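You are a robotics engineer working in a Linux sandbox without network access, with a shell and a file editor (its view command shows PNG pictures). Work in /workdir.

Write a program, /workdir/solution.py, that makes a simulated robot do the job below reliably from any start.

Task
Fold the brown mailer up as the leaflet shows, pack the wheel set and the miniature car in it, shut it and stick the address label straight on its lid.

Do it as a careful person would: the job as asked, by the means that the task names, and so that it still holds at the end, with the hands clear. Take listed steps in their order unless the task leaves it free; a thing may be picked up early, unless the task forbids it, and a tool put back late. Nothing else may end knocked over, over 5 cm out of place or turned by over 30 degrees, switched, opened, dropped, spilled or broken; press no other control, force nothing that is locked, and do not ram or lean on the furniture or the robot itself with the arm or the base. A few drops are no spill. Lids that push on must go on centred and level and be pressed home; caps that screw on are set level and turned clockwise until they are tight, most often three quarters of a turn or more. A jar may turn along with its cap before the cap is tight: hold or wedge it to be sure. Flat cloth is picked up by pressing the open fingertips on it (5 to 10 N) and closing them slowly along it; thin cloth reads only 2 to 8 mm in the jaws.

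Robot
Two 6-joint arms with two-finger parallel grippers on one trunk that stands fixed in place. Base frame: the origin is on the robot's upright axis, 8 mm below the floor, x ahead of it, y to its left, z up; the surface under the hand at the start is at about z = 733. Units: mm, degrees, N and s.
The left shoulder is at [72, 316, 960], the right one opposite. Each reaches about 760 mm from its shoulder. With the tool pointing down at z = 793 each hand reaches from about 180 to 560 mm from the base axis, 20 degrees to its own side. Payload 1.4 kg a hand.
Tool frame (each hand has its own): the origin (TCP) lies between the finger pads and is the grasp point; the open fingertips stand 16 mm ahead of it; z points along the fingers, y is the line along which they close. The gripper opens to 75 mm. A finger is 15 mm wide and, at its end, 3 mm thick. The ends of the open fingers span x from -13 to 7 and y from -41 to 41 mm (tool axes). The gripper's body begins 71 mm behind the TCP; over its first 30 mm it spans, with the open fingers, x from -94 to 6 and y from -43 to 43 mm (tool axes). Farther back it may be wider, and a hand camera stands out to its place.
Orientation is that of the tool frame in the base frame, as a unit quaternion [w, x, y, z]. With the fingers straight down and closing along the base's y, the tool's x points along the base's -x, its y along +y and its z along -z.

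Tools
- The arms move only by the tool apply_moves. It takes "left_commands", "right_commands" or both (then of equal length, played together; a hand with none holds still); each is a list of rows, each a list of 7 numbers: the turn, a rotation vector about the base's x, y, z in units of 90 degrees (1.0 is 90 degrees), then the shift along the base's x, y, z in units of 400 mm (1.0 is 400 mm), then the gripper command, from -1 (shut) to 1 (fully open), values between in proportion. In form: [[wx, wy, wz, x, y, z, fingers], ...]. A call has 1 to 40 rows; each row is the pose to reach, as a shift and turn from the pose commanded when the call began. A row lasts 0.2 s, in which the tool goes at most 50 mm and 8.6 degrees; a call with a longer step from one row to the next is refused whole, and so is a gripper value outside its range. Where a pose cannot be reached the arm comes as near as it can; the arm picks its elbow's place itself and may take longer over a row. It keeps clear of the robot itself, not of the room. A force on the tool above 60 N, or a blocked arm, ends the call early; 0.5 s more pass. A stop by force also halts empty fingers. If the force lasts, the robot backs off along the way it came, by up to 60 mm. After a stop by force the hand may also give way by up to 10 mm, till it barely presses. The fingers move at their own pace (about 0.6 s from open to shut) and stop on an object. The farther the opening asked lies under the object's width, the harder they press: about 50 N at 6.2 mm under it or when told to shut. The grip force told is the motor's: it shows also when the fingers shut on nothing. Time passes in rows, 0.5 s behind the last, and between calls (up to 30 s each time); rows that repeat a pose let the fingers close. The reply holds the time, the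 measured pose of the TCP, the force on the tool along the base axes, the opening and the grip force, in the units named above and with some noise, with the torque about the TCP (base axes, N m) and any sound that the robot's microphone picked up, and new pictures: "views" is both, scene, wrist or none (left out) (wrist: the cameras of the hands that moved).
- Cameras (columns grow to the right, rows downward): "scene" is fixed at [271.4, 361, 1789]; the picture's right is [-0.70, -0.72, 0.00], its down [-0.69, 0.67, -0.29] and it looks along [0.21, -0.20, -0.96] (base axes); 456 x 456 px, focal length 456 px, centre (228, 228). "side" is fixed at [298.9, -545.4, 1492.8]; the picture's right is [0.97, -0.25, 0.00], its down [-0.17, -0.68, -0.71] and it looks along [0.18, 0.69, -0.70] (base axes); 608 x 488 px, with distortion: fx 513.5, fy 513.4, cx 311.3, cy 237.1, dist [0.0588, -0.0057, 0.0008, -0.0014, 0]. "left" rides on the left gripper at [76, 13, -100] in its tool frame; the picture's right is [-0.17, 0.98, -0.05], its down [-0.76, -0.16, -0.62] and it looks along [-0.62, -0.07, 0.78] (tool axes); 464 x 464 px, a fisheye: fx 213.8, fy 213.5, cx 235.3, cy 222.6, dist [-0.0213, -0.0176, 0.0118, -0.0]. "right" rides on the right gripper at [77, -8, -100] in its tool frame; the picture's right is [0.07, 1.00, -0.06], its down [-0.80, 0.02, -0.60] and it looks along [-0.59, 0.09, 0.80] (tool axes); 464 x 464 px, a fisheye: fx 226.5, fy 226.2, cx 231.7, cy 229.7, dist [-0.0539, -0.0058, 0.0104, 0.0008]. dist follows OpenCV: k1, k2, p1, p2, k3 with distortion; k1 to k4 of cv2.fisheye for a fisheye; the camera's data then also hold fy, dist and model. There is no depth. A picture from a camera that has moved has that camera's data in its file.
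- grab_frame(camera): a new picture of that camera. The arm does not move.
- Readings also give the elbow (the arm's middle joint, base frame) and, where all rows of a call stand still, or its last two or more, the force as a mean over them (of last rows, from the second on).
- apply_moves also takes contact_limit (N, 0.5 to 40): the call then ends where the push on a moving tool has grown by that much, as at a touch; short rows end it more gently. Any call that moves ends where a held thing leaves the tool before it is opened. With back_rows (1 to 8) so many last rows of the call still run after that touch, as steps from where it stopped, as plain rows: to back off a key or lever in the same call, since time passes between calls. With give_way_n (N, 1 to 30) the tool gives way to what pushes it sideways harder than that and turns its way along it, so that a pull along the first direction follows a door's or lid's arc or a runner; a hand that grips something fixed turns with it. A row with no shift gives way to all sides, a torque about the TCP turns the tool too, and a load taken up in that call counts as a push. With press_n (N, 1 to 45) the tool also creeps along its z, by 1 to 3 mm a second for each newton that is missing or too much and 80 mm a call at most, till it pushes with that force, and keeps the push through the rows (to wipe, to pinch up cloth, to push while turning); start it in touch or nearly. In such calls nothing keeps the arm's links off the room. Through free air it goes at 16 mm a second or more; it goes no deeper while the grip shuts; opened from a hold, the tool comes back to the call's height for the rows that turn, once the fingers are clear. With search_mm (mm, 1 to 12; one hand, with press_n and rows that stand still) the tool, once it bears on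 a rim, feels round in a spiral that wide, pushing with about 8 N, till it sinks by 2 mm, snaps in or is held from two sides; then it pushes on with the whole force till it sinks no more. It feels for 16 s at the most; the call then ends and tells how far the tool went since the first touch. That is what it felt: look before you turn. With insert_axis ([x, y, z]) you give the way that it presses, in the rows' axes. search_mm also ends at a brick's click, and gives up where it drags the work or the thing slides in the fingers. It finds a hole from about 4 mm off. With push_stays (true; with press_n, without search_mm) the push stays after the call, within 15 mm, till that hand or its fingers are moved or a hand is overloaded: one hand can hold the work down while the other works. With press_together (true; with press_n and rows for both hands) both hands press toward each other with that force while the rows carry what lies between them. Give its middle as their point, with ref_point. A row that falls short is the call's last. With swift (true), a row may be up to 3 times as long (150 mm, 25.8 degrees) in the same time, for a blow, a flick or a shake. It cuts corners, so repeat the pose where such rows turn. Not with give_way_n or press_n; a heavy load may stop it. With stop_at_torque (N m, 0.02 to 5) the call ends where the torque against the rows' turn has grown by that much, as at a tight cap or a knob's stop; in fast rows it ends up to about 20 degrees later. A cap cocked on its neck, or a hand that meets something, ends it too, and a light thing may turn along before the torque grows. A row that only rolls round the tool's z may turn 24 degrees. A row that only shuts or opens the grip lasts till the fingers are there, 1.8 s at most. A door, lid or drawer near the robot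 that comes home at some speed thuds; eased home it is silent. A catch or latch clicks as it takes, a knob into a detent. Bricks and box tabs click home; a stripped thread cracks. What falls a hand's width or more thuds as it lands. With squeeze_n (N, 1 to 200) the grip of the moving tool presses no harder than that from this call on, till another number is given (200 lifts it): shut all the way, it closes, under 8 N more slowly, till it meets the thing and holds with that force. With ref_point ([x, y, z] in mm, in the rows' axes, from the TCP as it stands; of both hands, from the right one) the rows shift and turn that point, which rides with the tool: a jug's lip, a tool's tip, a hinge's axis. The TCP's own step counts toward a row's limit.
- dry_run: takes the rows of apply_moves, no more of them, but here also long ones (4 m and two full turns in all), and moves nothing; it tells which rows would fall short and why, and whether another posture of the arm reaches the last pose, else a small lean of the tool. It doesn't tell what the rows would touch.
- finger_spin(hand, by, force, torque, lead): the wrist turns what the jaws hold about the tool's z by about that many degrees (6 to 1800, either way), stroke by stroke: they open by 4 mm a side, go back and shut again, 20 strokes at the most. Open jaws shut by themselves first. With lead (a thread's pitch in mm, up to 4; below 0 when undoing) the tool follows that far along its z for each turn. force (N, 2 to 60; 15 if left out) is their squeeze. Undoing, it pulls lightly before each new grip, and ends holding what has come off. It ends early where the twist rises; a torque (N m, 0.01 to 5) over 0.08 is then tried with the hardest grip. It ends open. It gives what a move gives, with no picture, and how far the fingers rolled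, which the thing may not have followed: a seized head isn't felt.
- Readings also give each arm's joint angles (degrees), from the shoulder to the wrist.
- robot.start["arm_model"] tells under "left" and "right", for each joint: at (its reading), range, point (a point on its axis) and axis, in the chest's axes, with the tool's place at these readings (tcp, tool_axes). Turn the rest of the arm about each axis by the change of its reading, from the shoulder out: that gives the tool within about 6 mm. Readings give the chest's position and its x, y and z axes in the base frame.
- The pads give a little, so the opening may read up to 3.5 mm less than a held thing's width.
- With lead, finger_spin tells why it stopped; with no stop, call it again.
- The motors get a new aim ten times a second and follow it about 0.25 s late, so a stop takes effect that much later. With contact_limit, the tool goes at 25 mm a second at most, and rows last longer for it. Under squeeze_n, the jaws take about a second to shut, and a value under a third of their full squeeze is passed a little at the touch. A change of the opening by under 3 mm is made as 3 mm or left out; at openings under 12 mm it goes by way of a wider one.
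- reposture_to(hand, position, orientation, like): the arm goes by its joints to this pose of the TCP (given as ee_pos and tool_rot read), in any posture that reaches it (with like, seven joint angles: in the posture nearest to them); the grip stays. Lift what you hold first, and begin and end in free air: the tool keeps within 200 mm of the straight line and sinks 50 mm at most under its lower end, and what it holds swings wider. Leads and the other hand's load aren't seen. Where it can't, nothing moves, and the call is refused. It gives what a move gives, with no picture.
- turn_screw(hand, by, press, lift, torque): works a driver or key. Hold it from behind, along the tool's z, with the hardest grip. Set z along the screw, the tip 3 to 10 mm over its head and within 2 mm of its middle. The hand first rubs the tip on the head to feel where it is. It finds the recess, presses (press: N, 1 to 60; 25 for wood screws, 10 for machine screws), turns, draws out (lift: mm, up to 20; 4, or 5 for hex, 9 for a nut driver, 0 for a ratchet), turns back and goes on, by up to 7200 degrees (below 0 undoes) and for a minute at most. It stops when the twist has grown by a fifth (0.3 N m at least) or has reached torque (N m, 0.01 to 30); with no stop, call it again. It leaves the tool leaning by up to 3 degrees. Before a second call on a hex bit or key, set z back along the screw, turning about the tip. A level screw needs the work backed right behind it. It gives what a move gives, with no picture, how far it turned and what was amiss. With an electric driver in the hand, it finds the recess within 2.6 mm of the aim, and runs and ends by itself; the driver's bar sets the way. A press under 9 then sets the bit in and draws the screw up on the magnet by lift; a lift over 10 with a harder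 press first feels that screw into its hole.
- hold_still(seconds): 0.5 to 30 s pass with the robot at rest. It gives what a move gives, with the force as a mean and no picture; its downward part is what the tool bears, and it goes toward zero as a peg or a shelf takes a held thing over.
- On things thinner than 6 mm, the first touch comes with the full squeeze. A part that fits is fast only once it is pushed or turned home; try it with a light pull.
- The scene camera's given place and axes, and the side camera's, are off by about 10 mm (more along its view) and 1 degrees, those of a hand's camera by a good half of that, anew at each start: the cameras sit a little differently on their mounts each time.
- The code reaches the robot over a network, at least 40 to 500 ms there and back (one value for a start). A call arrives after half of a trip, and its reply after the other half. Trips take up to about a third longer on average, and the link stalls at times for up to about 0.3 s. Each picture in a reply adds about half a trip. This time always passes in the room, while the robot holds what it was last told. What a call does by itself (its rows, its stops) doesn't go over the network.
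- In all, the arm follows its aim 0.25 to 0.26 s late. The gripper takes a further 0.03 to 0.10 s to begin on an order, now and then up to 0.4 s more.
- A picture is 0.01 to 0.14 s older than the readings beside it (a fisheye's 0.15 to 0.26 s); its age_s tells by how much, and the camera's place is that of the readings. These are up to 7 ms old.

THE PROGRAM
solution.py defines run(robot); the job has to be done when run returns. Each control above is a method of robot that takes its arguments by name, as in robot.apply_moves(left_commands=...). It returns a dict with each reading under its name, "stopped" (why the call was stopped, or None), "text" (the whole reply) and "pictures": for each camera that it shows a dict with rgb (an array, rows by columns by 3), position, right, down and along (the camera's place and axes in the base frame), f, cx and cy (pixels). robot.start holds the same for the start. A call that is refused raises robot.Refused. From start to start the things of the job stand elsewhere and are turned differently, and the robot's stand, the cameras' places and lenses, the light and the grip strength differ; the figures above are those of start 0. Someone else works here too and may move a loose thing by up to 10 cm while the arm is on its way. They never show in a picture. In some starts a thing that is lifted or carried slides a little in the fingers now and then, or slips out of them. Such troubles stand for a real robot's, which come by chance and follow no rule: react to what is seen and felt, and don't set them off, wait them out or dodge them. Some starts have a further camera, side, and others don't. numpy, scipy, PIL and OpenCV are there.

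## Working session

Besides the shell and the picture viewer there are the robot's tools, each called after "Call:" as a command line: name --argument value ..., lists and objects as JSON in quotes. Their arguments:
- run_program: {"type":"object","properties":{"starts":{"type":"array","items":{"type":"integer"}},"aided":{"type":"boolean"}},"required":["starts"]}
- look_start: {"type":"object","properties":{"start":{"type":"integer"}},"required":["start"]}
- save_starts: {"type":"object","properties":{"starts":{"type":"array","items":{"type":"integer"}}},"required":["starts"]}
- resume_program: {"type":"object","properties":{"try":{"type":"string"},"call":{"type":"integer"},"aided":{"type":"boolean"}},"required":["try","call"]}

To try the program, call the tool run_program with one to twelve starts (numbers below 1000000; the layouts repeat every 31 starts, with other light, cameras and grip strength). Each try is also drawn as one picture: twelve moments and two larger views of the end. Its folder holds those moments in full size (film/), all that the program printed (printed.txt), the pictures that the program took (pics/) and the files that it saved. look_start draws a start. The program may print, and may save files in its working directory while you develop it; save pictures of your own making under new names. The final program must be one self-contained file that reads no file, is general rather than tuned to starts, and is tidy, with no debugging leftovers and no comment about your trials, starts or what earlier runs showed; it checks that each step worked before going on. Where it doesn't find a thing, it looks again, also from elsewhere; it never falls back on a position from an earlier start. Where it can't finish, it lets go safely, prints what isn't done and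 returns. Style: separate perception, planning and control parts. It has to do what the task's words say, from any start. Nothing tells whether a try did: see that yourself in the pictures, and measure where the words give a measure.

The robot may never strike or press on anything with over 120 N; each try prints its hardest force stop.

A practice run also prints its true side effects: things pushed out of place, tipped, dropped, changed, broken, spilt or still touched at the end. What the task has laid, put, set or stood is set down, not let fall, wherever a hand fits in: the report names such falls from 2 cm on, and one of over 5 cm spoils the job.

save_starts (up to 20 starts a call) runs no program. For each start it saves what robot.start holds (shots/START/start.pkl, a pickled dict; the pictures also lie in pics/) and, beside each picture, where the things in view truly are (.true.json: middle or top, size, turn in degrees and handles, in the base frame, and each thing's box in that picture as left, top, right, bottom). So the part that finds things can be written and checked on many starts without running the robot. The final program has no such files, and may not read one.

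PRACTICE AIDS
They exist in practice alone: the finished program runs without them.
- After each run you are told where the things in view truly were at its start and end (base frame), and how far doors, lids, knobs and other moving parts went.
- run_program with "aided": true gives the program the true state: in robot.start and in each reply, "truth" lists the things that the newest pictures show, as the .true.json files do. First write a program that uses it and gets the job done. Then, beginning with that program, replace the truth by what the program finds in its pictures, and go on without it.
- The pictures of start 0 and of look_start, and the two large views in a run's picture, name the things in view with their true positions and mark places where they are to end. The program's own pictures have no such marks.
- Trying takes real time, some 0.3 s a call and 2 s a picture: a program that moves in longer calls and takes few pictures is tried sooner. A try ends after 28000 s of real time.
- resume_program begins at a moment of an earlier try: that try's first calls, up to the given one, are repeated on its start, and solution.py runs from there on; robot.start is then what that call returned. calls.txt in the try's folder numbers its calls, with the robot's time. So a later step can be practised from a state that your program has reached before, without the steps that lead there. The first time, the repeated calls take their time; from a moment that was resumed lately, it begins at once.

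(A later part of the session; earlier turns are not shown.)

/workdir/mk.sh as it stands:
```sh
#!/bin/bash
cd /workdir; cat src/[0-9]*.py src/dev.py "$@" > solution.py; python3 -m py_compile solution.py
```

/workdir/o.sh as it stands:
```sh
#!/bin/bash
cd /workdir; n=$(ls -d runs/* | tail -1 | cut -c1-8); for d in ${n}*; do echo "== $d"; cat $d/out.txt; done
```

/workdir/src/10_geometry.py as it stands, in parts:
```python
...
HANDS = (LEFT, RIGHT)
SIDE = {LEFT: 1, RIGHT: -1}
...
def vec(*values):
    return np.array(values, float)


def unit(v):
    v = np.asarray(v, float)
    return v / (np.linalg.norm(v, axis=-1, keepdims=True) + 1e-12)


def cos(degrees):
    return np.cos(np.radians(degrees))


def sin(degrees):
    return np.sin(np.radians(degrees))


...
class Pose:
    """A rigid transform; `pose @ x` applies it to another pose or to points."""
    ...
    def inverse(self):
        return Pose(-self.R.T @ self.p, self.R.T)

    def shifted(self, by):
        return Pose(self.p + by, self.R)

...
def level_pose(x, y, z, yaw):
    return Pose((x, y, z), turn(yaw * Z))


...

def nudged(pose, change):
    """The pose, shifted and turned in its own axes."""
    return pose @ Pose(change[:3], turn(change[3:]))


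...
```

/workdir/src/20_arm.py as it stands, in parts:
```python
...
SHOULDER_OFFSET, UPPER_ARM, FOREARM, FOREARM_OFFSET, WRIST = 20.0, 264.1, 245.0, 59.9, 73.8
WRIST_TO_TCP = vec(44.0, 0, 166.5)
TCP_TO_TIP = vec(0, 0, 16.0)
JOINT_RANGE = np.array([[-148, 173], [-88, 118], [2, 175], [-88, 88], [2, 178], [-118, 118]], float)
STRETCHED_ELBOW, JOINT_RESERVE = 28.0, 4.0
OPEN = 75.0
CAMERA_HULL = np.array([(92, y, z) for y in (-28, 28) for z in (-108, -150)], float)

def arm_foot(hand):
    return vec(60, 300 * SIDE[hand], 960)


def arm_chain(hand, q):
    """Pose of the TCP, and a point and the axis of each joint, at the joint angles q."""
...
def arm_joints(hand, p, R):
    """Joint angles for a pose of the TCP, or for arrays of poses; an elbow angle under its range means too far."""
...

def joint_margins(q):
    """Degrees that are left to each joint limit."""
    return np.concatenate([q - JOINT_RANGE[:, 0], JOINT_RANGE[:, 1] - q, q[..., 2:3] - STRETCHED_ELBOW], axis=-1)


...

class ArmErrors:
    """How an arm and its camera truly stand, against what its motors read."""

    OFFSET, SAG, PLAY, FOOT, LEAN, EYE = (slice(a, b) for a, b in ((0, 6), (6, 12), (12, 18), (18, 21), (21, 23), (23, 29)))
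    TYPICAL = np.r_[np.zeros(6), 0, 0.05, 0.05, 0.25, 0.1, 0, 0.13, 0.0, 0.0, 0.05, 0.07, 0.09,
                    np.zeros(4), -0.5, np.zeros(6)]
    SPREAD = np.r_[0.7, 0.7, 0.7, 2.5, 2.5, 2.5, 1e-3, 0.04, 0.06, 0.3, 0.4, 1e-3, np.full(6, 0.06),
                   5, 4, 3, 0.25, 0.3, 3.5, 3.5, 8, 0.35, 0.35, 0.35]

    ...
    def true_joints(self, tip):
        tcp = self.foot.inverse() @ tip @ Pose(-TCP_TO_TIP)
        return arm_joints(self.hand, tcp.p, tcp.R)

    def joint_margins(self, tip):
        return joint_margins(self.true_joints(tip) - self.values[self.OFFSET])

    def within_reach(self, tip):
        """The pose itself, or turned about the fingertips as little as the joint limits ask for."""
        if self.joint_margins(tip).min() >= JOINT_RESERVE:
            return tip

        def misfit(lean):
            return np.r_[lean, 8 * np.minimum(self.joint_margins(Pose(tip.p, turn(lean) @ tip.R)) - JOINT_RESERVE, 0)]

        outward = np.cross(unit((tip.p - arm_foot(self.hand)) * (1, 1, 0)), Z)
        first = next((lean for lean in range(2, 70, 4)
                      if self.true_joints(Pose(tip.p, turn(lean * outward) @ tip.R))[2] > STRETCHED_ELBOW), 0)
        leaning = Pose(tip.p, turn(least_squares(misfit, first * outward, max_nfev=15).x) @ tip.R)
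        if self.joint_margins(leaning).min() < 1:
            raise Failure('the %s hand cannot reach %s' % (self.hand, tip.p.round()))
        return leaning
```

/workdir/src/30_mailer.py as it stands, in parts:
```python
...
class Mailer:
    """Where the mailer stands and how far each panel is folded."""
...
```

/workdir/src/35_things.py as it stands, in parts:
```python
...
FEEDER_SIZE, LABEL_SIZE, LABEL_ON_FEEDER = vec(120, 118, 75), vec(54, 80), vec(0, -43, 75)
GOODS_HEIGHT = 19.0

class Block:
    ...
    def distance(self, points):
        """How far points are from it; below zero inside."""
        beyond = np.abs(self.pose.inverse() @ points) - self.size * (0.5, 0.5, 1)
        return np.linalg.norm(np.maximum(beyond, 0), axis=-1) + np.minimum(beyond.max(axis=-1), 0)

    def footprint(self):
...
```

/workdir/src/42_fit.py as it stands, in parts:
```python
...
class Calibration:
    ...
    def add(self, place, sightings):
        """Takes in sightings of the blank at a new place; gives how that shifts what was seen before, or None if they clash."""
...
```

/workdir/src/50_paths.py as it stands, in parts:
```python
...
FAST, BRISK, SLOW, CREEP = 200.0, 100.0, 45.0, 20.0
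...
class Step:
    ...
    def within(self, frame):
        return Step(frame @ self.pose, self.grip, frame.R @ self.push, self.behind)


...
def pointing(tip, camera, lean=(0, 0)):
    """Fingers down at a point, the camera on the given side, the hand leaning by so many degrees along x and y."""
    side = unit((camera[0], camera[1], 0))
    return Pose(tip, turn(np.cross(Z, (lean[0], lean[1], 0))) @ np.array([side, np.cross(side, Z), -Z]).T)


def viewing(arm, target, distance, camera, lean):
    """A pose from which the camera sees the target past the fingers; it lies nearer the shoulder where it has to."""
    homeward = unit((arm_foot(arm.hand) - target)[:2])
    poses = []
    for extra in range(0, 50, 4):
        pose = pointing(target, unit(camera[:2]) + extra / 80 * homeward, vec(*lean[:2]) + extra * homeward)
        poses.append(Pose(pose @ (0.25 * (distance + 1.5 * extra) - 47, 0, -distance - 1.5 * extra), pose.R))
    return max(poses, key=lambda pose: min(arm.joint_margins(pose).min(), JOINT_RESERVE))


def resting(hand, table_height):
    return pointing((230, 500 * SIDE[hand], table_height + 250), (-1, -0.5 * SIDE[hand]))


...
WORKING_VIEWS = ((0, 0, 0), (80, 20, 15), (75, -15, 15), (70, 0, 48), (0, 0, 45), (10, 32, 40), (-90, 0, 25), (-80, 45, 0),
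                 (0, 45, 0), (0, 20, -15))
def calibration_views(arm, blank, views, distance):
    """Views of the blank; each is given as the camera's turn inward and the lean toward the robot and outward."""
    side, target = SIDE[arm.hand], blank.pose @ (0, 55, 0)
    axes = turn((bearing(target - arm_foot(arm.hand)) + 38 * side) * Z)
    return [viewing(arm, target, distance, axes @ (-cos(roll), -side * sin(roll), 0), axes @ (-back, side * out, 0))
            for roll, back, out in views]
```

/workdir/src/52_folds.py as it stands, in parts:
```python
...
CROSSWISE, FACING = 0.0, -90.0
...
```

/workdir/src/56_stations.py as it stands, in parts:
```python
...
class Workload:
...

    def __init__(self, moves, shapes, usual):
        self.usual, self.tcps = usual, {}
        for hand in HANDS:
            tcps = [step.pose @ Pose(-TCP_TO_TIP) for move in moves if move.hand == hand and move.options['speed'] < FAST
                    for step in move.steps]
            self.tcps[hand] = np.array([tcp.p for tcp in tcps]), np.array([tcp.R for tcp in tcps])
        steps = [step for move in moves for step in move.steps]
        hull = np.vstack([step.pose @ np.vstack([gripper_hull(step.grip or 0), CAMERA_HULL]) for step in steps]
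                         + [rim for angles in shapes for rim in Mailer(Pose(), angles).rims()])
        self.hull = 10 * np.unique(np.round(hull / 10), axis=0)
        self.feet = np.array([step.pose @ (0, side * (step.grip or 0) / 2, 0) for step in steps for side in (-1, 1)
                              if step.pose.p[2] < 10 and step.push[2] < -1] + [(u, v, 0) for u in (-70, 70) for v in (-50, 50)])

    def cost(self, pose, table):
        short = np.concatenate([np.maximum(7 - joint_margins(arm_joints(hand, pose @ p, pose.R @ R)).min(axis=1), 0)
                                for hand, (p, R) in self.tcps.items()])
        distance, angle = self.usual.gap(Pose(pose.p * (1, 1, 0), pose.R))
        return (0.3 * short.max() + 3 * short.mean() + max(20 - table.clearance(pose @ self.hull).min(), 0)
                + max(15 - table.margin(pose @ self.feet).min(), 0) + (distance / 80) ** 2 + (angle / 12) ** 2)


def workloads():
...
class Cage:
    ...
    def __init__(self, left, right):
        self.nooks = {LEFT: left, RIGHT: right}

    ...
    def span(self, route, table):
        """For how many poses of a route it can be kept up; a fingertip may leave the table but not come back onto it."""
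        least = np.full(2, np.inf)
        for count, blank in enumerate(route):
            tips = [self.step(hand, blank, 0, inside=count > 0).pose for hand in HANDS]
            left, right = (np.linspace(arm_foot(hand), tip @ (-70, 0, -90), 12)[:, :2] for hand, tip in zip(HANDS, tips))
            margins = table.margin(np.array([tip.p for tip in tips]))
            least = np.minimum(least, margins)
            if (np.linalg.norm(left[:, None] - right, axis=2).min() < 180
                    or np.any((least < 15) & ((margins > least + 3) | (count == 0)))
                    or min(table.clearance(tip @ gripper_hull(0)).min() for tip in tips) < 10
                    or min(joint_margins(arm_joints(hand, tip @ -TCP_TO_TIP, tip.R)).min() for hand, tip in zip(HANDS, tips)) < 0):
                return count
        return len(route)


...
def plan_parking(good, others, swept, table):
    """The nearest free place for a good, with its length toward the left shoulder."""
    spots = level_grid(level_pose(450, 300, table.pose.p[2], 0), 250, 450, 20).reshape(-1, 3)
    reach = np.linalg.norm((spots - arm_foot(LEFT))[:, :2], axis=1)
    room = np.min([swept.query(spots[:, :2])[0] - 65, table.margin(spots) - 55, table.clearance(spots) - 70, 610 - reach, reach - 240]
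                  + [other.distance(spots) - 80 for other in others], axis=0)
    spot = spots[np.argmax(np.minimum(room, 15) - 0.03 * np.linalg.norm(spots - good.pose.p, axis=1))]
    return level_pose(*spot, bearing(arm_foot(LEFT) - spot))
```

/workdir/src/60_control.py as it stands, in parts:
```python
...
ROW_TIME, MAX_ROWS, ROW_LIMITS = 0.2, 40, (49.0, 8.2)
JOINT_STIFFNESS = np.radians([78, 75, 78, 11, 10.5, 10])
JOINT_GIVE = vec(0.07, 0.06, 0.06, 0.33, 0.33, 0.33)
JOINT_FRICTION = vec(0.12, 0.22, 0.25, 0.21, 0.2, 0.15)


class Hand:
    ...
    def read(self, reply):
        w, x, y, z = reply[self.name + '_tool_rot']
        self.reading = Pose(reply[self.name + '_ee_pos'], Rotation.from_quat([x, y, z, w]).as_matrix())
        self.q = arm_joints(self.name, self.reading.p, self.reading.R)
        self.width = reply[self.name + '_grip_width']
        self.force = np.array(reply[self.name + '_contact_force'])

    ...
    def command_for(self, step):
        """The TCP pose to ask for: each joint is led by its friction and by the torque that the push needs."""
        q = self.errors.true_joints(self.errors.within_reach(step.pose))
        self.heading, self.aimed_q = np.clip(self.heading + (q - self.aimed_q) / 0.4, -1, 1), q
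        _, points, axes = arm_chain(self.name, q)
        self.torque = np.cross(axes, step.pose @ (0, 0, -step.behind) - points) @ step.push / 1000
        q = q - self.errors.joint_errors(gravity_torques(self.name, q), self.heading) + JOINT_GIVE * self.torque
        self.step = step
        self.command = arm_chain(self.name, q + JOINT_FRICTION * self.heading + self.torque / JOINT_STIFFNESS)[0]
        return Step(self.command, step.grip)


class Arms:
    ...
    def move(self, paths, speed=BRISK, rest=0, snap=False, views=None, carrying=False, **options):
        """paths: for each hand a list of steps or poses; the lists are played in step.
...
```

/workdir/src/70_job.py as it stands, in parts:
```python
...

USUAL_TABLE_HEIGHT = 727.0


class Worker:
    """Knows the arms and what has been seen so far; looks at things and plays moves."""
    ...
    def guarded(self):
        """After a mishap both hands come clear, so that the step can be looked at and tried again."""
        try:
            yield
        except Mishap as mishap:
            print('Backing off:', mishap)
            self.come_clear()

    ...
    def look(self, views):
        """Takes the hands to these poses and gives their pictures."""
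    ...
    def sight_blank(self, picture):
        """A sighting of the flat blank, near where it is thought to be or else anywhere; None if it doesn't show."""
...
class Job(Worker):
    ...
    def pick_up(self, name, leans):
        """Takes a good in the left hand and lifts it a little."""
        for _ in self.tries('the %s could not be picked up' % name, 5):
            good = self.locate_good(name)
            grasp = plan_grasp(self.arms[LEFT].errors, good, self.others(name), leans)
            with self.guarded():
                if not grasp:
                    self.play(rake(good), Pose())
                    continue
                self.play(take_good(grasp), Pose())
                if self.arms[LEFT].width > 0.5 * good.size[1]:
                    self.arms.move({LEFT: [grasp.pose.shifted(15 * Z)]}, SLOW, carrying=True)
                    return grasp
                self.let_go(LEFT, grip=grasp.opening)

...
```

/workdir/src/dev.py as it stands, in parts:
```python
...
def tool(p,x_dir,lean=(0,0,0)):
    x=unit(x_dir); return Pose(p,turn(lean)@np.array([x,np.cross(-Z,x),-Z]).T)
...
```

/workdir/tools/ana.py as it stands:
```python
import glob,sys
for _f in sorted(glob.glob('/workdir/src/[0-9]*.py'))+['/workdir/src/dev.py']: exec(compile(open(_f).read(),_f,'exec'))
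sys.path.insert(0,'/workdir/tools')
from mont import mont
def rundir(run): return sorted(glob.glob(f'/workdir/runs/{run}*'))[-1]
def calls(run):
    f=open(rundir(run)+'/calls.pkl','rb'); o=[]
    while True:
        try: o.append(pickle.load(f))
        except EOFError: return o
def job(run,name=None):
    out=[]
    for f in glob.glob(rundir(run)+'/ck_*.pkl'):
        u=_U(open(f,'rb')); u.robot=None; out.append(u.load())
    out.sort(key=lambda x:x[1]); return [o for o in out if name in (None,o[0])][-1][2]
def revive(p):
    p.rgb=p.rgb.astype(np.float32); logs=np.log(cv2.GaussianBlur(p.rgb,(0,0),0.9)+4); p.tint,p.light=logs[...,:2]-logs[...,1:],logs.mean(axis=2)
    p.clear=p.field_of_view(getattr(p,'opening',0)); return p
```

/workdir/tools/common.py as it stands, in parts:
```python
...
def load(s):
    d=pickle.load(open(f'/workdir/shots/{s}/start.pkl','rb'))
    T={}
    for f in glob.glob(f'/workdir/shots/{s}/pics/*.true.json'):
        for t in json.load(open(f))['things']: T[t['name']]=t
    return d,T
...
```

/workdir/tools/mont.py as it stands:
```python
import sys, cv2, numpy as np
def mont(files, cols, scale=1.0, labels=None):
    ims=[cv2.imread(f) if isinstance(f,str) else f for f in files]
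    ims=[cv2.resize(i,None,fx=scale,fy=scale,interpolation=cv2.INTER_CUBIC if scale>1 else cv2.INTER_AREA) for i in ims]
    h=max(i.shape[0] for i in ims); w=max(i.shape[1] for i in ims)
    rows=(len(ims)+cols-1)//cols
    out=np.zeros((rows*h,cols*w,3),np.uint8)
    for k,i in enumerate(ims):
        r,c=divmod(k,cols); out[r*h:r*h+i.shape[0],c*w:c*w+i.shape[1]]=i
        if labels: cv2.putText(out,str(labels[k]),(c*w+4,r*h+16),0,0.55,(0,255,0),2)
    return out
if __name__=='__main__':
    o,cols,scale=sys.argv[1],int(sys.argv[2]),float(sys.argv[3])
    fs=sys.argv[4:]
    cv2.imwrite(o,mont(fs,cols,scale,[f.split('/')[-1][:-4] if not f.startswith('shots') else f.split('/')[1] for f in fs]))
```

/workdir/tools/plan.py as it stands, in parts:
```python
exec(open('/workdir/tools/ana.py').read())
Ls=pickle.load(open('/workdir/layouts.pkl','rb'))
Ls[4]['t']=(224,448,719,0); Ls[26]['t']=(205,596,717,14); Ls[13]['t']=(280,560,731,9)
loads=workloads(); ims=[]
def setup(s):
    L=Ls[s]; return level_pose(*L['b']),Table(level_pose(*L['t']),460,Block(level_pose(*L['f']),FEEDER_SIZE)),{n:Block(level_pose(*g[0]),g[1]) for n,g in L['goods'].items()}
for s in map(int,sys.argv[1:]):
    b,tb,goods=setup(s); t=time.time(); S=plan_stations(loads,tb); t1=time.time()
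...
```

View /workdir/v/body.png

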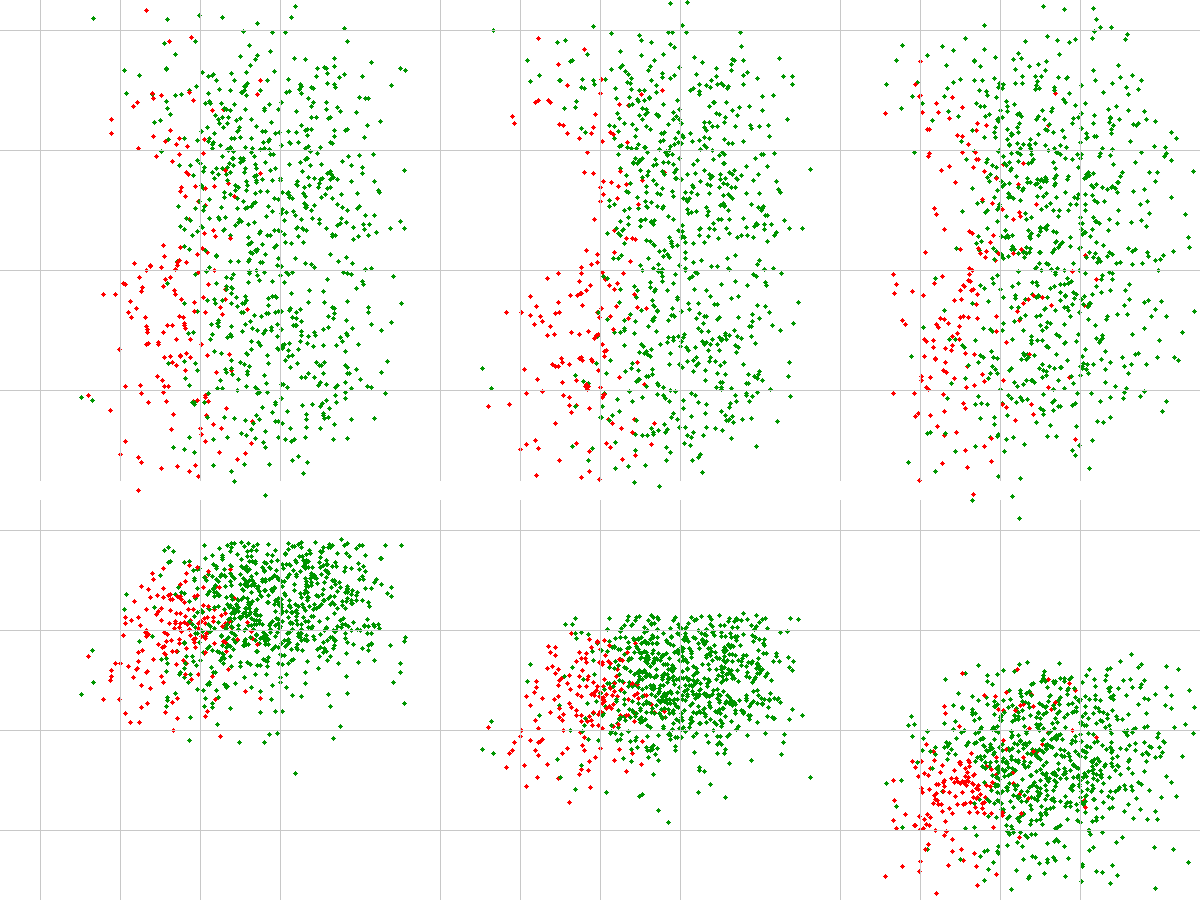

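```bash
cd /workdir && cat > tools/bodyfit.py <<'EOF'
exec(open('/workdir/tools/ana.py').read())
from scipy.optimize import differential_evolution
D=pickle.load(open(glob.glob('runs/062*/body.pkl')[0],'rb'))
J=[];y=[];Rs=[];ps=[];S=[];Q=[]
for h,p,R,t in D:
    tip=Pose(p,R); tcp=tip@Pose(-TCP_TO_TIP); q=arm_joints(h,tcp.p,tcp.R); _,pts,_=arm_chain(h,q)
    J.append(pts[3:5]); y.append('body' in t); Rs.append(R); ps.append(p); S.append((1,SIDE[h],1)); Q.append(q)
J,y,Rs,ps,S,Q=map(np.array,(J,y,Rs,ps,S,Q))
def dist(P,x1,y1,z0,z1,y0=-1e4):
    a=np.abs(P[...,1]); b=np.stack([P[...,0]-x1,np.maximum(a-y1,y0-a),np.maximum(z0-P[...,2],P[...,2]-z1)],-1)
    return np.linalg.norm(np.maximum(b,0),axis=-1)+np.minimum(b.max(-1),0)
def gap(x):
    P=np.stack([J[:,0],J[:,1],ps+Rs@vec(x[0],0,x[1]),ps+Rs@vec(-44,0,-90)],1); r=vec(x[2],x[3],20,x[4])
    return np.min([dist(P,*x[5:9])-r,dist(P,*x[9:13])-r],axis=(0,2))
def loss(x): return np.log1p(np.exp(np.clip(np.where(y,1,-1)*gap(x)/4,-30,6))).sum()
r=differential_evolution(loss,[(60,160),(-220,-100),(0,80),(0,80),(20,90),(80,220),(350,560),(600,860),(820,1000),(60,220),(50,420),(600,1000),(900,1300)],seed=1,maxiter=400,popsize=10,tol=1e-4)
print(r.x,r.fun); g=gap(r.x); print('missed',np.sort(g[y&(g>0)]),'false',np.sort(g[~y&(g<0)]))
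for i in np.where(y&(g>8))[0]: print(D[i][0],ps[i].round(),Q[i].round(),J[i,1].round(),(ps[i]+Rs[i]@vec(92,0,-150)).round(),g[i].round(),D[i][3][75:125])
EOF
python3 tools/bodyfit.py
```

```text
[  84.1 -153.    56.3   38.7   70.1  151.6  447.1  810.1  867.3  104.7  269.5  956.5 1056.7] 72.42061687673703
missed [ 0.1  0.3  1.6  3.   3.3  3.8  3.9  6.6  9.9 10.  11.  11. ] false [-89.1 -86.6 -27.1 -19.7 -12.1 -11.4  -4.5  -3.3  -2.8  -2.8  -1.3  -0.9]
left [210.  38. 784.] [ 59.  22. 121.  30.  91.  11.] [225.  21. 970.] [138. 120. 921.] 11.0 dy; short by 14.0 mm and 2.0 degrees; no clear pos
left [253. 376. 726.] [-39.  17. 156.  -4.  78.  32.] [217. 426. 904.] [180. 297. 866.] 10.0 dy; short by 6.0 mm and 2.0 degrees; no clear post
left [219. -16. 821.] [ 58.   6. 141.  -5.  76. -18.] [205.  65. 990.] [191. 148. 878.] 11.0 dy; short by 9.0 mm and 2.0 degrees; no clear post
right [ 205. -439.  819.] [-78.  41. 117.  63.  55.  14.] [ 123. -586.  901.] [ 145. -473.  981.] 10.0 ody; short by 31.0 mm and 11.0 degrees; no clear p
```

```bash
cd /workdir && python3 - <<'EOF'
import re
def sub(f,a,b,n=1):
    s=open(f).read(); assert a in s,(f,a); open(f,'w').write(s.replace(a,b) if n==0 else s.replace(a,b,n))
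sub('src/20_arm.py','''def joint_margins(q):
    """Degrees that are left to each joint limit."""
    return np.concatenate([q - JOINT_RANGE[:, 0], JOINT_RANGE[:, 1] - q, q[..., 2:3] - STRETCHED_ELBOW], axis=-1)
''','''def reserves(hand, p, R, offsets=0.0):
    """Degrees that are left to each joint limit at a pose of the TCP; last, the gap to the robot's body in units of 3 mm."""
    q = arm_joints(hand, p, R) - offsets
    yaw, pitch, wrist = -SIDE[hand] * q[..., 0], q[..., 1:4].sum(axis=-1), p - R @ WRIST_TO_TCP
    forearm = wrist - WRIST * np.stack([sin(pitch) * cos(yaw), sin(pitch) * sin(yaw), cos(pitch)], axis=-1)
    balls = ((forearm, 56), (wrist, 39), (p + R @ vec(-44, 0, -74), 70), (p + R @ vec(84, 0, -137), 20))
    gap = np.min([box_distance(centre - middle, half) - radius for centre, radius in balls for middle, half in BODY], axis=0)
    return np.concatenate([q - JOINT_RANGE[:, 0], JOINT_RANGE[:, 1] - q, q[..., 2:3] - STRETCHED_ELBOW, gap[..., None] / 3], axis=-1)
''')
sub('src/20_arm.py','OPEN = 75.0\n','BODY = ((vec(0, 0, 838), vec(152, 447, 29)), (vec(0, 0, 1006), vec(105, 270, 50)))\nOPEN = 75.0\n')
sub('src/20_arm.py','''    def joint_margins(self, tip):
        return joint_margins(self.true_joints(tip) - self.values[self.OFFSET])
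''','''    def reserves(self, tip):
        tcp = self.foot.inverse() @ tip @ Pose(-TCP_TO_TIP)
        return reserves(self.hand, tcp.p, tcp.R, self.values[self.OFFSET])
''')
sub('src/20_arm.py','self.joint_margins(','self.reserves(',0)
sub('src/20_arm.py','as little as the joint limits ask for','as little as the joints and the body ask for')
sub('src/10_geometry.py','def nudged(','''def box_distance(points, half_size):
    """How far points are from a box round the origin; below zero inside."""
    beyond = np.abs(points) - half_size
    return np.linalg.norm(np.maximum(beyond, 0), axis=-1) + np.minimum(beyond.max(axis=-1), 0)


def nudged(''')
sub('src/35_things.py','''        """How far points are from it; below zero inside."""
        beyond = np.abs(self.pose.inverse() @ points) - self.size * (0.5, 0.5, 1)
        return np.linalg.norm(np.maximum(beyond, 0), axis=-1) + np.minimum(beyond.max(axis=-1), 0)
''','''        return box_distance(self.pose.inverse() @ points, self.size * (0.5, 0.5, 1))
''')
sub('src/50_paths.py','arm.joint_margins(','arm.reserves(',0)
sub('src/54_goods.py','arm.joint_margins(','arm.reserves(',0)
sub('src/56_stations.py','joint_margins(arm_joints(hand, pose @ p, pose.R @ R))','reserves(hand, pose @ p, pose.R @ R)')
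sub('src/56_stations.py','joint_margins(arm_joints(hand, tip @ -TCP_TO_TIP, tip.R))','reserves(hand, tip @ -TCP_TO_TIP, tip.R)')
sub('src/56_stations.py','reach - 240]','reach - 290]')
EOF
cat > tools/ed.py <<'EOF'
def sub(f,a,b,n=1):
    import glob; f=(glob.glob('/workdir/src/'+f+'*') or [f])[0]
    s=open(f).read(); assert a in s,(f,a); open(f,'w').write(s.replace(a,b) if n==0 else s.replace(a,b,n))
def between(f,a,b,new):
    import glob; f=(glob.glob('/workdir/src/'+f+'*') or [f])[0]
    s=open(f).read(); i=s.index(a); j=s.index(b,i+1) if b else len(s); open(f,'w').write(s[:i]+new+s[j:])
EOF
grep -n joint_margins src/[0-9]*.py; python3 tools/plan.py 0 4 5 6 8 14 18 19 26 29
```

```text
0 400,80,10:2 420,120,-90:2 420,120,-90:13 440,100,-90:14 | [18] 29 t 2.5 0.4 [30, 30]
4 380,0,0:0 420,40,-90:0 420,40,-90:0 420,40,-90:9 | [15] -1 t 2.5 0.3 [30, 30]
5 400,80,10:2 420,0,-90:0 380,100,-80:2 440,80,-90:10 | [19] 11 t 2.5 0.8 [30, 30]
6 380,0,0:0 420,40,-90:0 420,40,-90:0 420,40,-90:9 | [9] 6 t 2.6 0.2 [30, 30]
8 420,0,10:1 440,60,-90:1 440,60,-90:1 440,60,-90:8 | [19] 55 t 2.6 0.4 [48, 30]
14 there is no room to turn the flat mailer
14 380,60,0:10 420,60,-80:2 380,80,-90:10 380,80,-90:17 | [] 999 t 2.5 0.3 [30, 36]
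18 420,80,10:4 440,100,-90:2 440,100,-90:4 420,60,-90:10 | [17] 52 t 2.6 0.4 [36, 30]
19 380,20,0:0 420,40,-90:3 420,40,-90:0 420,40,-90:9 | [15] 7 t 2.6 0.3 [30, 30]
26 440,40,0:4 420,80,-90:1 420,80,-90:3 440,40,-90:8 | [13, 13] 100 t 2.6 0.8 [30, 30]
29 380,0,0:0 420,40,-90:0 420,40,-90:0 420,40,-90:9 | [19] 57 t 2.5 0.7 [30, 30]
```

```bash
cd /workdir && ./mk.sh exp/g.py
```

```text
(no output)
```

Call:
resume_program --try "061_start4" --call 20 --aided true

```text
start 4: the program ran to its end; ended at 148 s after 36 calls; force stops 0; side effects: none; picture: runs/063_start4/film.png
truly, at the start (base frame, mm): brown mailer middle [443.0, -83.0, 720.0], turned 84.0 degrees; wheel set middle [380.0, 141.0, 727.0], turned -25.0 degrees; brown mailer inside top [439.0, -83.0, 722.0], turned 84.0 degrees; miniature car middle [541.0, 326.0, 728.0], turned 157.0 degrees; address label middle [382.0, -356.0, 794.0], turned -125.0 degrees; brown mailer left lid wing middle [264.0, -165.0, 720.0], turned to 0.0 degrees (shut 90.0, open 0.0); brown mailer left back ear middle [348.0, -182.0, 720.0], turned to 0.0 degrees (shut 90.0, open 0.0); brown mailer lid middle [275.0, -65.0, 720.0], turned to -0.0 degrees (shut 90.0, open 0.0); brown mailer back wall middle [358.0, -74.0, 720.0], turned to -0.0 degrees (shut 90.0, open 0.0); brown mailer right lid wing middle [286.0, 35.0, 720.0], turned to 0.0 degrees (shut 90.0, open 0.0); brown mailer left outer wall middle [430.0, -203.0, 720.0], turned to -0.0 degrees (shut 90.0, open 0.0); brown mailer tuck flap middle [196.0, -56.0, 720.0], turned to -0.0 degrees (shut 90.0, open 0.0); brown mailer left wall top middle [426.0, -237.0, 720.0], turned to 0.0 degrees (shut 90.0, open 0.0); brown mailer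 left inner wall middle [422.0, -271.0, 720.0], turned to 0.0 degrees (shut 90.0, open 0.0); brown mailer right back ear middle [372.0, 34.0, 720.0], turned to 0.0 degrees (shut 90.0, open 0.0); label feeder middle [417.0, -381.0, 756.0], turned -125.0 degrees
truly, at the end (base frame, mm): brown mailer middle [386.0, -2.0, 720.0], turned 2.0 degrees; wheel set middle [607.0, 167.0, 727.0], turned -14.0 degrees; brown mailer inside top [386.0, 2.0, 722.0], turned 2.0 degrees; miniature car middle [541.0, 326.0, 728.0], turned 157.0 degrees; address label middle [382.0, -356.0, 794.0], turned -125.0 degrees; brown mailer front wall middle [389.0, -86.0, 720.0], turned to 0.0 degrees (shut 90.0, open 0.0); brown mailer right front ear middle [497.0, -82.0, 720.0], turned to 0.0 degrees (shut 90.0, open 0.0); brown mailer right outer wall middle [506.0, 2.0, 720.0], turned to 0.0 degrees (shut 90.0, open 0.0); brown mailer left front ear middle [281.0, -89.0, 720.0], turned to -0.0 degrees (shut 90.0, open 0.0); brown mailer back wall middle [384.0, 83.0, 720.0], turned to -0.0 degrees (shut 90.0, open 0.0); brown mailer left outer wall middle [266.0, -6.0, 720.0], turned to -0.0 degrees (shut 90.0, open 0.0); brown mailer right wall top middle [541.0, 3.0, 720.0], turned to 0.0 degrees (shut 90.0, open 0.0); brown mailer right back ear middle [492.0, 85.0, 720.0], turned to 0.0 degrees (shut 90.0, open 0.0); brown mailer left wall top middle [231.0, -7.0, 720.0], turned to 0.1 degrees (shut 90.0, open 0.0); brown mailer left back ear middle [275.0, 78.0, 720.0], turned to 0.0 degrees (shut 90.0, open 0.0); brown mailer right inner wall middle [575.0, 4.0, 720.0], turned to 0.0 degrees (shut 90.0, open 0.0)
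truly, parts that move: brown mailer left lid wing turns from 90 (shut) to 0 (open) degrees: 0 at the start, 0 to 0 on the way, 0 at the end; brown mailer left back ear turns from 90 (shut) to 0 (open) degrees: 0 at the start, 0 to 0 on the way, 0 at the end; brown mailer lid turns from 90 (shut) to 0 (open) degrees: -0 at the start, -0 to -0 on the way, 0 at the end; brown mailer back wall turns from 90 (shut) to 0 (open) degrees: -0 at the start, -0 to -0 on the way, -0 at the end; brown mailer right lid wing turns from 90 (shut) to 0 (open) degrees: 0 at the start, 0 to 0 on the way, 0 at the end; brown mailer left outer wall turns from 90 (shut) to 0 (open) degrees: -0 at the start, -0 to -0 on the way, -0 at the end; brown mailer tuck flap turns from 90 (shut) to 0 (open) degrees: -0 at the start, -0 to -0 on the way, -0 at the end; brown mailer left wall top turns from 90 (shut) to 0 (open) degrees: 0 at the start, 0 to 0.1 on the way, 0.1 at the end
```

```bash
cd /workdir && ./o.sh | cut -c1-200
```

```text
== runs/063_start4
resumed survey 061_start4 0.20
 #22 wheel [371. 144.] 156 [69. 44.] err [-1.3  1.8] 1
 #32 wheel [596. 169.] 165 [73. 42.] err [-3.7  0.8] -1
 #33 fit 356/392 [-0.7 -0.  -0. ]
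calibration 6 27
blank [378.3   0.1 722. ] 2 off [-8.1  1.9  1.7] 0.3
Traceback (most recent call last):
  File "solution.py", line 1388, in follow
    goals = [{name: self[name].command_for(steps[name]) for name in paths} for steps in self.sample(paths, speed, rest)]
                    ~~~~~~~~~~~~~~~~~~~~~~^^^^^^^^^^^^^
  File "solution.py", line 1347, in command_for
    q = self.errors.true_joints(self.errors.within_reach(step.pose))
                                ~~~~~~~~~~~~~~~~~~~~~~~~^^^^^^^^^^^
  File "solution.py", line 244, in within_reach
    raise Failure('the %s hand cannot reach %s' % (self.hand, tip.p.round()))
<run_path>.Failure: the right hand cannot reach [245. -74. 797.]

During handling of the above exception, another exception occurred:

Traceback (most recent call last):
  File "solution.py", line 1596, in calibrate
    pictures += self.look({hand: view})
                ~~~~~~~~~^^^^^^^^^^^^^^
  File "solution.py", line 1544, in look
    reply = self.arms.move({hand: [Step(pose, 0)] for hand, pose in views.items()}, FAST, rest=2, views='wrist')
  File "solution.py", line 1384, in move
    raise Mishap(str(error))
<run_path>.Mishap: the right hand cannot reach [245. -74. 797.]
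```

```bash
cd /workdir && python3 - <<'EOF'
exec(open('/workdir/tools/ana.py').read())
seen=set()
for n,k,r in calls('061'):
    for l in r['text'].split('\n'):
        if 'out of reach' in l and len(seen)<4 and l[:75] not in seen: seen.add(l[:75]); print(len(k.get('left_commands',[])),l)
EOF
```

```text
15 left hand out of reach, approached as far as the arm can: row 11 (row 11: the arm would meet the robot's body; short by 14.0 mm and 2.0 degrees)
4 left hand out of reach, approached as far as the arm can: row 1 (row 1: the arm would meet the robot's body; short by 6.0 mm and 0.0 degrees)
4 left hand out of reach, approached as far as the arm can: row 2 (row 2: the arm would meet the robot's body; short by 20.0 mm and 0.0 degrees)
```

```bash
cd /workdir && python3 - <<'EOF'
exec(open('tools/ed.py').read())
between('50_','def viewing(','def resting(','''def viewing(arm, target, distance, camera, lean):
    """A pose from which the camera sees the target past the fingers; it lies nearer or farther where it has to."""
    homeward = unit((arm_foot(arm.hand) - target)[:2])
    poses = []
    for extra in sorted(range(-32, 50, 4), key=abs):
        pose = pointing(target, unit(camera[:2]) + max(extra, 0) / 80 * homeward, vec(*lean[:2]) + extra * homeward)
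        back = distance + 1.5 * max(extra, 0)
        poses.append(Pose(pose @ (0.25 * back - 47, 0, -back), pose.R))
    return max(poses, key=lambda pose: min(arm.reserves(pose).min(), JOINT_RESERVE + 1))


''')
sub('20_','if self.reserves(leaning).min() < 1:','if self.reserves(leaning)[:-1].min() < 1:')
EOF
python3 - <<'EOF'
exec(open('/workdir/tools/ana.py').read())
b=Mailer(level_pose(378,0,722,2))
for h in HANDS:
    a=ArmErrors(h)
    for v in calibration_views(a,b,WORKING_VIEWS,210): print(h,v.p,v.R[:,2].round(2)*10,a.reserves(v).min().round(),a.reserves(v)[-1].round())
EOF
```

```text
left [370.6  54.9 932. ] [  0.   0. -10.] 8.0 55.0
left [303.8 102.7 913.4] [ 3.4 -2.5 -9.1] 7.0 29.0
left [417.6 113.2 925.9] [-2.  -3.  -9.3] 8.0 84.0
left [373.6 207.6 866.4] [ 0.  -7.4 -6.7] 37.0 56.0
left [370.  203.4 870.5] [ 0.  -7.1 -7.1] 36.0 51.0
left [268.5 180.7 851.5] [ 4.9 -6.1 -6.3] 7.0 7.0
left [375.7 148.7 910. ] [ 0.  -4.2 -9.1] 33.0 65.0
left [263.2  25.9 896.8] [ 5.3  1.6 -8.3] 10.0 10.0
left [290.6  -5.6 904.1] [ 3.8  2.9 -8.8] 10.0 10.0
left [300.1   1.7 910.5] [ 3.4  2.5 -9.1] 14.0 15.0
right [347.3  29.9 940.9] [ 0.9  1.  -9.9] 11.0 43.0
right [313.7  -5.2 913.4] [ 2.9  3.1 -9.1] 6.0 38.0
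right [407.5 -18.9 935.6] [-1.6  3.6 -9.2] 13.0 84.0
right [401.6 -95.5 866.4] [-1.3  7.3 -6.7] 40.0 71.0
right [397.3 -92.1 870.5] [-1.3  7.  -7.1] 37.0 64.0
right [293.3 -88.3 851.5] [ 3.7  6.9 -6.3] 10.0 10.0
right [392.9 -37.3 910. ] [-0.8  4.2 -9.1] 28.0 70.0
right [259.8  62.9 896.8] [ 5.5 -0.6 -8.3] 5.0 5.0
right [272.2  88.3 901.5] [ 4.7 -1.6 -8.7] 1.0 1.0
right [278.8  83.1 912.9] [ 4.2 -1.4 -9. ] 5.0 5.0
```

```bash
cd /workdir && python3 - <<'EOF'
exec(open('tools/ed.py').read())
sub('70_','''                    pictures += self.look({hand: view})
                    sightings.append(self.sight_blank(pictures[-1]))
''','''                    with self.guarded():
                        pictures += self.look({hand: view})
                        sightings.append(self.sight_blank(pictures[-1]))
''')
sub('50_','range(-32, 50, 4)','range(-44, 50, 4)')
EOF
./mk.sh exp/g.py
```

```text
(no output)
```

Call:
resume_program --try "061_start4" --call 20 --aided true

```text
start 4: the program ran to its end; ended at 276 s after 105 calls; force stops 0; side effects: none; picture: runs/064_start4/film.png
truly, at the start (base frame, mm): brown mailer middle [443.0, -83.0, 720.0], turned 84.0 degrees; wheel set middle [380.0, 141.0, 727.0], turned -25.0 degrees; brown mailer inside top [439.0, -83.0, 722.0], turned 84.0 degrees; miniature car middle [541.0, 326.0, 728.0], turned 157.0 degrees; address label middle [382.0, -356.0, 794.0], turned -125.0 degrees; brown mailer left lid wing middle [264.0, -165.0, 720.0], turned to 0.0 degrees (shut 90.0, open 0.0); brown mailer left back ear middle [348.0, -182.0, 720.0], turned to 0.0 degrees (shut 90.0, open 0.0); brown mailer lid middle [275.0, -65.0, 720.0], turned to -0.0 degrees (shut 90.0, open 0.0); brown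 mailer back wall middle [358.0, -74.0, 720.0], turned to -0.0 degrees (shut 90.0, open 0.0); brown mailer right lid wing middle [286.0, 35.0, 720.0], turned to 0.0 degrees (shut 90.0, open 0.0); brown mailer left outer wall middle [430.0, -203.0, 720.0], turned to -0.0 degrees (shut 90.0, open 0.0); brown mailer tuck flap middle [196.0, -56.0, 720.0], turned to -0.0 degrees (shut 90.0, open 0.0); brown mailer left wall top middle [426.0, -237.0, 720.0], turned to 0.0 degrees (shut 90.0, open 0.0); brown mailer left inner wall middle [422.0, -271.0, 720.0], turned to 0.0 degrees (shut 90.0, open 0.0); brown mailer right back ear middle [372.0, 34.0, 720.0], turned to 0.0 degrees (shut 90.0, open 0.0); label feeder middle [417.0, -381.0, 756.0], turned -125.0 degrees
truly, at the end (base frame, mm): brown mailer middle [382.0, 4.0, 720.0], turned 0.0 degrees; wheel set middle [607.0, 167.0, 727.0], turned -14.0 degrees; brown mailer inside top [382.0, 8.0, 722.0], turned 0.0 degrees; miniature car middle [541.0, 326.0, 728.0], turned 157.0 degrees; address label middle [382.0, -356.0, 794.0], turned -125.0 degrees; brown mailer front wall middle [382.0, -81.0, 720.0], turned to 0.1 degrees (shut 90.0, open 0.0); brown mailer left front ear middle [273.0, -79.0, 720.0], turned to 0.0 degrees (shut 90.0, open 0.0); brown mailer left outer wall middle [262.0, 5.0, 720.0], turned to 0.0 degrees (shut 90.0, open 0.0); brown mailer right front ear middle [490.0, -80.0, 720.0], turned to 0.0 degrees (shut 90.0, open 0.0); brown mailer left wall top middle [227.0, 5.0, 720.0], turned to 0.1 degrees (shut 90.0, open 0.0); brown mailer left inner wall middle [193.0, 5.0, 720.0], turned to -0.0 degrees (shut 90.0, open 0.0); brown mailer right outer wall middle [502.0, 3.0, 720.0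], turned to 0.0 degrees (shut 90.0, open 0.0); label feeder middle [417.0, -381.0, 756.0], turned -125.0 degrees; brown mailer back wall middle [383.0, 89.0, 720.0], turned to 0.1 degrees (shut 90.0, open 0.0); brown mailer left back ear middle [274.0, 88.0, 720.0], turned to 0.0 degrees (shut 90.0, open 0.0); brown mailer right wall top middle [537.0, 3.0, 720.0], turned to 0.0 degrees (shut 90.0, open 0.0)
truly, parts that move: brown mailer left lid wing turns from 90 (shut) to 0 (open) degrees: 0 at the start, 0 to 0.1 on the way, 0.1 at the end; brown mailer left back ear turns from 90 (shut) to 0 (open) degrees: 0 at the start, 0 to 0 on the way, 0 at the end; brown mailer lid turns from 90 (shut) to 0 (open) degrees: -0 at the start, -1 to -0 on the way, -0.1 at the end; brown mailer back wall turns from 90 (shut) to 0 (open) degrees: -0 at the start, -0 to 0.1 on the way, 0.1 at the end; brown mailer right lid wing turns from 90 (shut) to 0 (open) degrees: 0 at the start, 0 to 0.1 on the way, 0.1 at the end; brown mailer left outer wall turns from 90 (shut) to 0 (open) degrees: -0 at the start, -0 to -0 on the way, 0 at the end; brown mailer tuck flap turns from 90 (shut) to 0 (open) degrees: -0 at the start, -0 to 42.4 on the way, 14 at the end; brown mailer left wall top turns from 90 (shut) to 0 (open) degrees: 0 at the start, 0 to 0.1 on the way, 0.1 at the end
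```

```bash
cd /workdir && ./o.sh | cut -c1-200
```

```text
== runs/064_start4
resumed survey 061_start4 0.20
 #22 wheel [371. 144.] 155 [68. 44.] err [-1.1  1.8] 0
 #32 wheel [595. 169.] 166 [72. 41.] err [-3.8  0.5] -0
 #33 fit 356/393 [ 0.1  0.4 -0. ]
calibration 6 31
blank [378.9  -0.1 722.5] 2 off [-8.1  1.5  2.2] 0.3
calibration 20 74
blank [379.4  -0.3 721.5] 2 off [-7.6  1.3  1.2] 0.4
== checkpoint slide_blank call 70 t=185
 #72 fit 239/237 [ 0.3  0.2 -0. ]
   #78 l[  0 237  23] e[-3 -1 -1] F[  0  -4 -31] w52 flap=42 moved[ 0 -4  0] t0
   #79 l[  0 244  10] e[-4 -1 -2] F[ -2  -1 -30] w52 flap=14
   #80 l[  0 247  10] e[-3  4  2] F[-2 -1 -7] w69 flap=11
   #81 l[  0 255  94] e[-1  0 -1] F[1 1 2] w69 flap=14
 #82 fit 213/223 [ 1.7  0.6 -0.2] flap=9(14)
 #84 fit 197/210 [-1.  -0.1 -0. ]
#89 right hand out of reach, approached as far as the arm can: row 4 (row 4: the arm would meet the robot's body; 
Backing off: a hand could not reach its place
 #97 fit 199/212 [-2.2 -0.5  0.2] F=2(0)
 #98 fit 199/210 [-2.2  0.   0.3]
   #102 r[-45 -82   6] e[-1  3  1] F[ 1  2 -8] w69  moved[0 3 0] t0
#103 right hand out of reach, approached as far as the arm can: row 4 (row 4: the arm would meet the robot's body; 
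Backing off: a hand could not reach its place
 #111 fit 191/208 [-0.9 -0.4 -0.1] F=2(0)
 #112 fit 192/207 [-1.3  0.1 -0.1]
   #116 r[-45 -82   6] e[-2 -6  0] F[ 1  4 -4] w69 
#117 right hand out of reach, approached as far as the arm can: row 4 (row 4: the arm would meet the robot's body; 
Backing off: a hand could not reach its place
 #125 fit 194/209 [-1.  -1.2 -0.1] F=2(0)
Traceback (most recent call last):
  File "solution.py", line 1748, in prise_edges
    self.prise_up(hand, panel, panel, target)
    ~~~~~~~~~~~~~^^^^^^^^^^^^^^^^^^^^^^^^^^^^
  File "solution.py", line 1736, in prise_up
    for _ in self.tries('the %s could not be bent up' % name):
             ~~~~~~~~~~^^^^^^^^^^^^^^^^^^^^^^^^^^^^^^^^^^^^^^
  File "solution.py", line 1518, in tries
    raise Failure(complaint)
<run_path>.Failure: the front could not be bent up
```

```bash
cd /workdir && python3 - <<'EOF'
exec(open('tools/ed.py').read())
sub('60_','''JOINT_STIFFNESS = np.radians([78, 75, 78, 11, 10.5, 10])
JOINT_GIVE = vec(0.07, 0.06, 0.06, 0.33, 0.33, 0.33)
JOINT_FRICTION = vec(0.12, 0.22, 0.25, 0.21, 0.2, 0.15)
''','')
sub('20_','BODY = (','''JOINT_STIFFNESS = np.radians([78, 75, 78, 11, 10.5, 10])
JOINT_GIVE = vec(0.07, 0.06, 0.06, 0.33, 0.33, 0.33)
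JOINT_FRICTION = vec(0.12, 0.22, 0.25, 0.21, 0.2, 0.15)
BODY = (''')
sub('20_','class ArmErrors','''def push_torques(hand, q, point, force):
    """Torque of each joint, N m, for a force on a point of the tool."""
    _, points, axes = arm_chain(hand, q)
    return np.cross(axes, point - points) @ force / 1000


class ArmErrors''')
sub('60_','''        _, points, axes = arm_chain(self.name, q)
        self.torque = np.cross(axes, step.pose @ (0, 0, -step.behind) - points) @ step.push / 1000
''','''        self.torque = push_torques(self.name, q, step.pose @ (0, 0, -step.behind), step.push)
''')
sub('56_','''            tcps = [step.pose @ Pose(-TCP_TO_TIP) for move in moves if move.hand == hand and move.options['speed'] < FAST
                    for step in move.steps]
''','''            steps = [step for move in moves if move.hand == hand and move.options['speed'] < FAST for step in move.steps]
            tcps = [step.pose @ Pose(-TCP_TO_TIP) for step in steps] + [self.lead(hand, step) for step in steps if step.push.any()]
''')
sub('56_','''    def cost(self, pose, table):''','''    def lead(self, hand, step):
        """Where the TCP has to be sent for the soft arm to give a step's push."""
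        step = step.within(self.usual)
        q = arm_joints(hand, step.pose @ -TCP_TO_TIP, step.pose.R)
        torques = push_torques(hand, q, step.pose @ (0, 0, -step.behind), step.push)
        return self.usual.inverse() @ arm_chain(hand, q + torques * (JOINT_GIVE + 1 / JOINT_STIFFNESS))[0]

    def cost(self, pose, table):''')
EOF
python3 tools/plan.py 4 8 26
python3 - <<'EOF'
exec(open('/workdir/tools/ana.py').read())
L=workloads()
for n,l in L.items():
  for dx in (-20,0,20):
    pose=l.usual.shifted((dx,20,722)); o=[]
    for h,(p,R) in l.tcps.items():
        r=reserves(h,pose@p,pose.R@R); i,j=np.unravel_index(r.argmin(),r.shape); o.append('%s %.0f j%d %s body %.0f'%(h,r.min(),j,p[i].round(),r[:,-1].min()))
    print(n,pose.p[:2],*o)
EOF
```

```text
4 380,20,20:266 380,40,-80:265 380,60,-90:271 380,60,-80:248 | [13] -1 t 2.6 0.3 [30, 30]
8 420,-20,10:275 400,40,-80:265 400,60,-90:271 400,60,-80:249 | [11, 11] 55 t 2.6 1.4 [48, 30]
26 440,60,0:284 420,40,-80:265 420,60,-90:273 420,60,-90:254 | [15, 11] 100 t 2.7 0.8 [30, 30]
long walls [380.  20.] left -242 j9 [-405.  393.  874.] body 16 right -258 j9 [-388. -451.  931.] body 8
long walls [400.  20.] left -241 j9 [-405.  393.  874.] body 23 right -261 j9 [-395. -468.  948.] body 15
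long walls [420.  20.] left -241 j9 [-405.  393.  874.] body 30 right -261 j9 [-395. -468.  948.] body 21
left [400.  20.] left -242 j9 [-405. -399.  876.] body 9 right -185 j9 [ 224. -284.  713.] body 25
left [420.  20.] left -241 j9 [-405. -399.  876.] body 14 right -187 j9 [ 224. -284.  713.] body 32
left [440.  20.] left -240 j9 [-405. -399.  876.] body 18 right -188 j9 [ 224. -284.  713.] body 38
right [400.  40.] left -161 j9 [-161. -141.  678.] body 27 right -251 j9 [ 444. -417.  903.] body 10
right [420.  40.] left -163 j9 [-161. -141.  678.] body 34 right -251 j9 [ 444. -417.  903.] body 15
right [440.  40.] left -165 j9 [-161. -141.  678.] body 41 right -251 j9 [ 444. -417.  903.] body 19
finish [400.  40.] left -220 j9 [ -89. -133.  752.] body 17 right -179 j9 [ 167. -198.  700.] body -1
finish [420.  40.] left -224 j9 [ -89. -133.  752.] body 21 right -182 j9 [ 167. -198.  700.] body 5
finish [440.  40.] left -228 j9 [ -89. -133.  752.] body 25 right -185 j9 [ 167. -198.  700.] body 12
```

```bash
cd /workdir && python3 - <<'EOF'
exec(open('tools/ed.py').read())
sub('70_','USUAL_TABLE_HEIGHT = 727.0\n\n\n','')
sub('35_','GOODS_HEIGHT = 19.0','GOODS_HEIGHT, USUAL_TABLE_HEIGHT = 19.0, 727.0')
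sub('56_','''    def __init__(self, moves, shapes, usual):
        self.usual, self.tcps = usual, {}''','''    def __init__(self, moves, shapes, x, y, yaw):
        self.usual, self.tcps = level_pose(x, y, USUAL_TABLE_HEIGHT, yaw), {}''')
sub('56_','self.usual.gap(Pose(pose.p * (1, 1, 0), pose.R))','self.usual.gap(pose)')
import re
s=open('src/56_stations.py').read(); s=re.sub(r'\s+level_pose\((\d+), (\d+), 0, (CROSSWISE|FACING)\)',r' \1, \2, \3',s); open('src/56_stations.py','w').write(s)
EOF
cat > tools/res.py <<'EOF'
exec(open('/workdir/tools/ana.py').read())
L=workloads()
for n,l in L.items():
  for dx in (-20,0,20):
    pose=l.usual.shifted((dx,20,-5)); o=[]
    for h,(p,R) in l.tcps.items():
        r=reserves(h,pose@p,pose.R@R); i,j=np.unravel_index(r.argmin(),r.shape); o.append('%s %.0f j%d %s body %.0f'%(h,r.min(),j,p[i].round(),r[:,-1].min()))
    print(n,pose.p[:2],*o)
EOF
python3 tools/plan.py 4 8 26; python3 tools/res.py
```

```text
4 420,0,10:1 420,40,-90:0 420,40,-90:0 420,40,-90:10 | [13] -1 t 2.8 0.3 [30, 30]
8 420,0,10:1 440,60,-90:1 440,60,-90:1 440,60,-90:9 | [19] 55 t 2.8 0.4 [48, 30]
26 440,40,0:4 420,80,-90:1 420,80,-90:3 440,60,-90:9 | [13, 13] 100 t 2.8 0.9 [30, 30]
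long walls [380.  20.] left 7 j13 [-97.  64. -41.] body 7 right -8 j13 [-142. -143.  -35.] body -8
long walls [400.  20.] left 6 j9 [-30.  92. 281.] body 14 right -3 j13 [-142. -143.  -35.] body -3
long walls [420.  20.] left 4 j9 [-30.  92. 281.] body 21 right 3 j13 [-142. -143.  -35.] body 3
left [400.  20.] left 8 j3 [-107.   18.   83.] body 9 right 7 j13 [ 190. -118.  -36.] body 7
left [420.  20.] left 12 j3 [-107.   18.   83.] body 14 right 13 j13 [ 190. -118.  -36.] body 13
left [440.  20.] left 16 j11 [-92. -17.  36.] body 18 right 20 j13 [ 190. -118.  -36.] body 20
right [400.  40.] left 19 j13 [-106.  -54.   15.] body 19 right 4 j11 [ 115. -107.   29.] body 10
right [420.  40.] left 25 j13 [-106.  -54.   15.] body 25 right 7 j11 [ 115. -107.   29.] body 15
right [440.  40.] left 32 j13 [-106.  -54.   15.] body 32 right 10 j11 [ 115. -107.   29.] body 19
finish [400.  40.] left -5 j11 [-18. -44.  79.] body 17 right -2 j11 [ 49.  46. 134.] body -1
finish [420.  40.] left -3 j11 [-18. -44.  79.] body 21 right -0 j11 [ 49.  46. 134.] body 5
finish [440.  40.] left -4 j9 [-18.  38. 178.] body 25 right 1 j11 [ 52.  48. 132.] body 12
```

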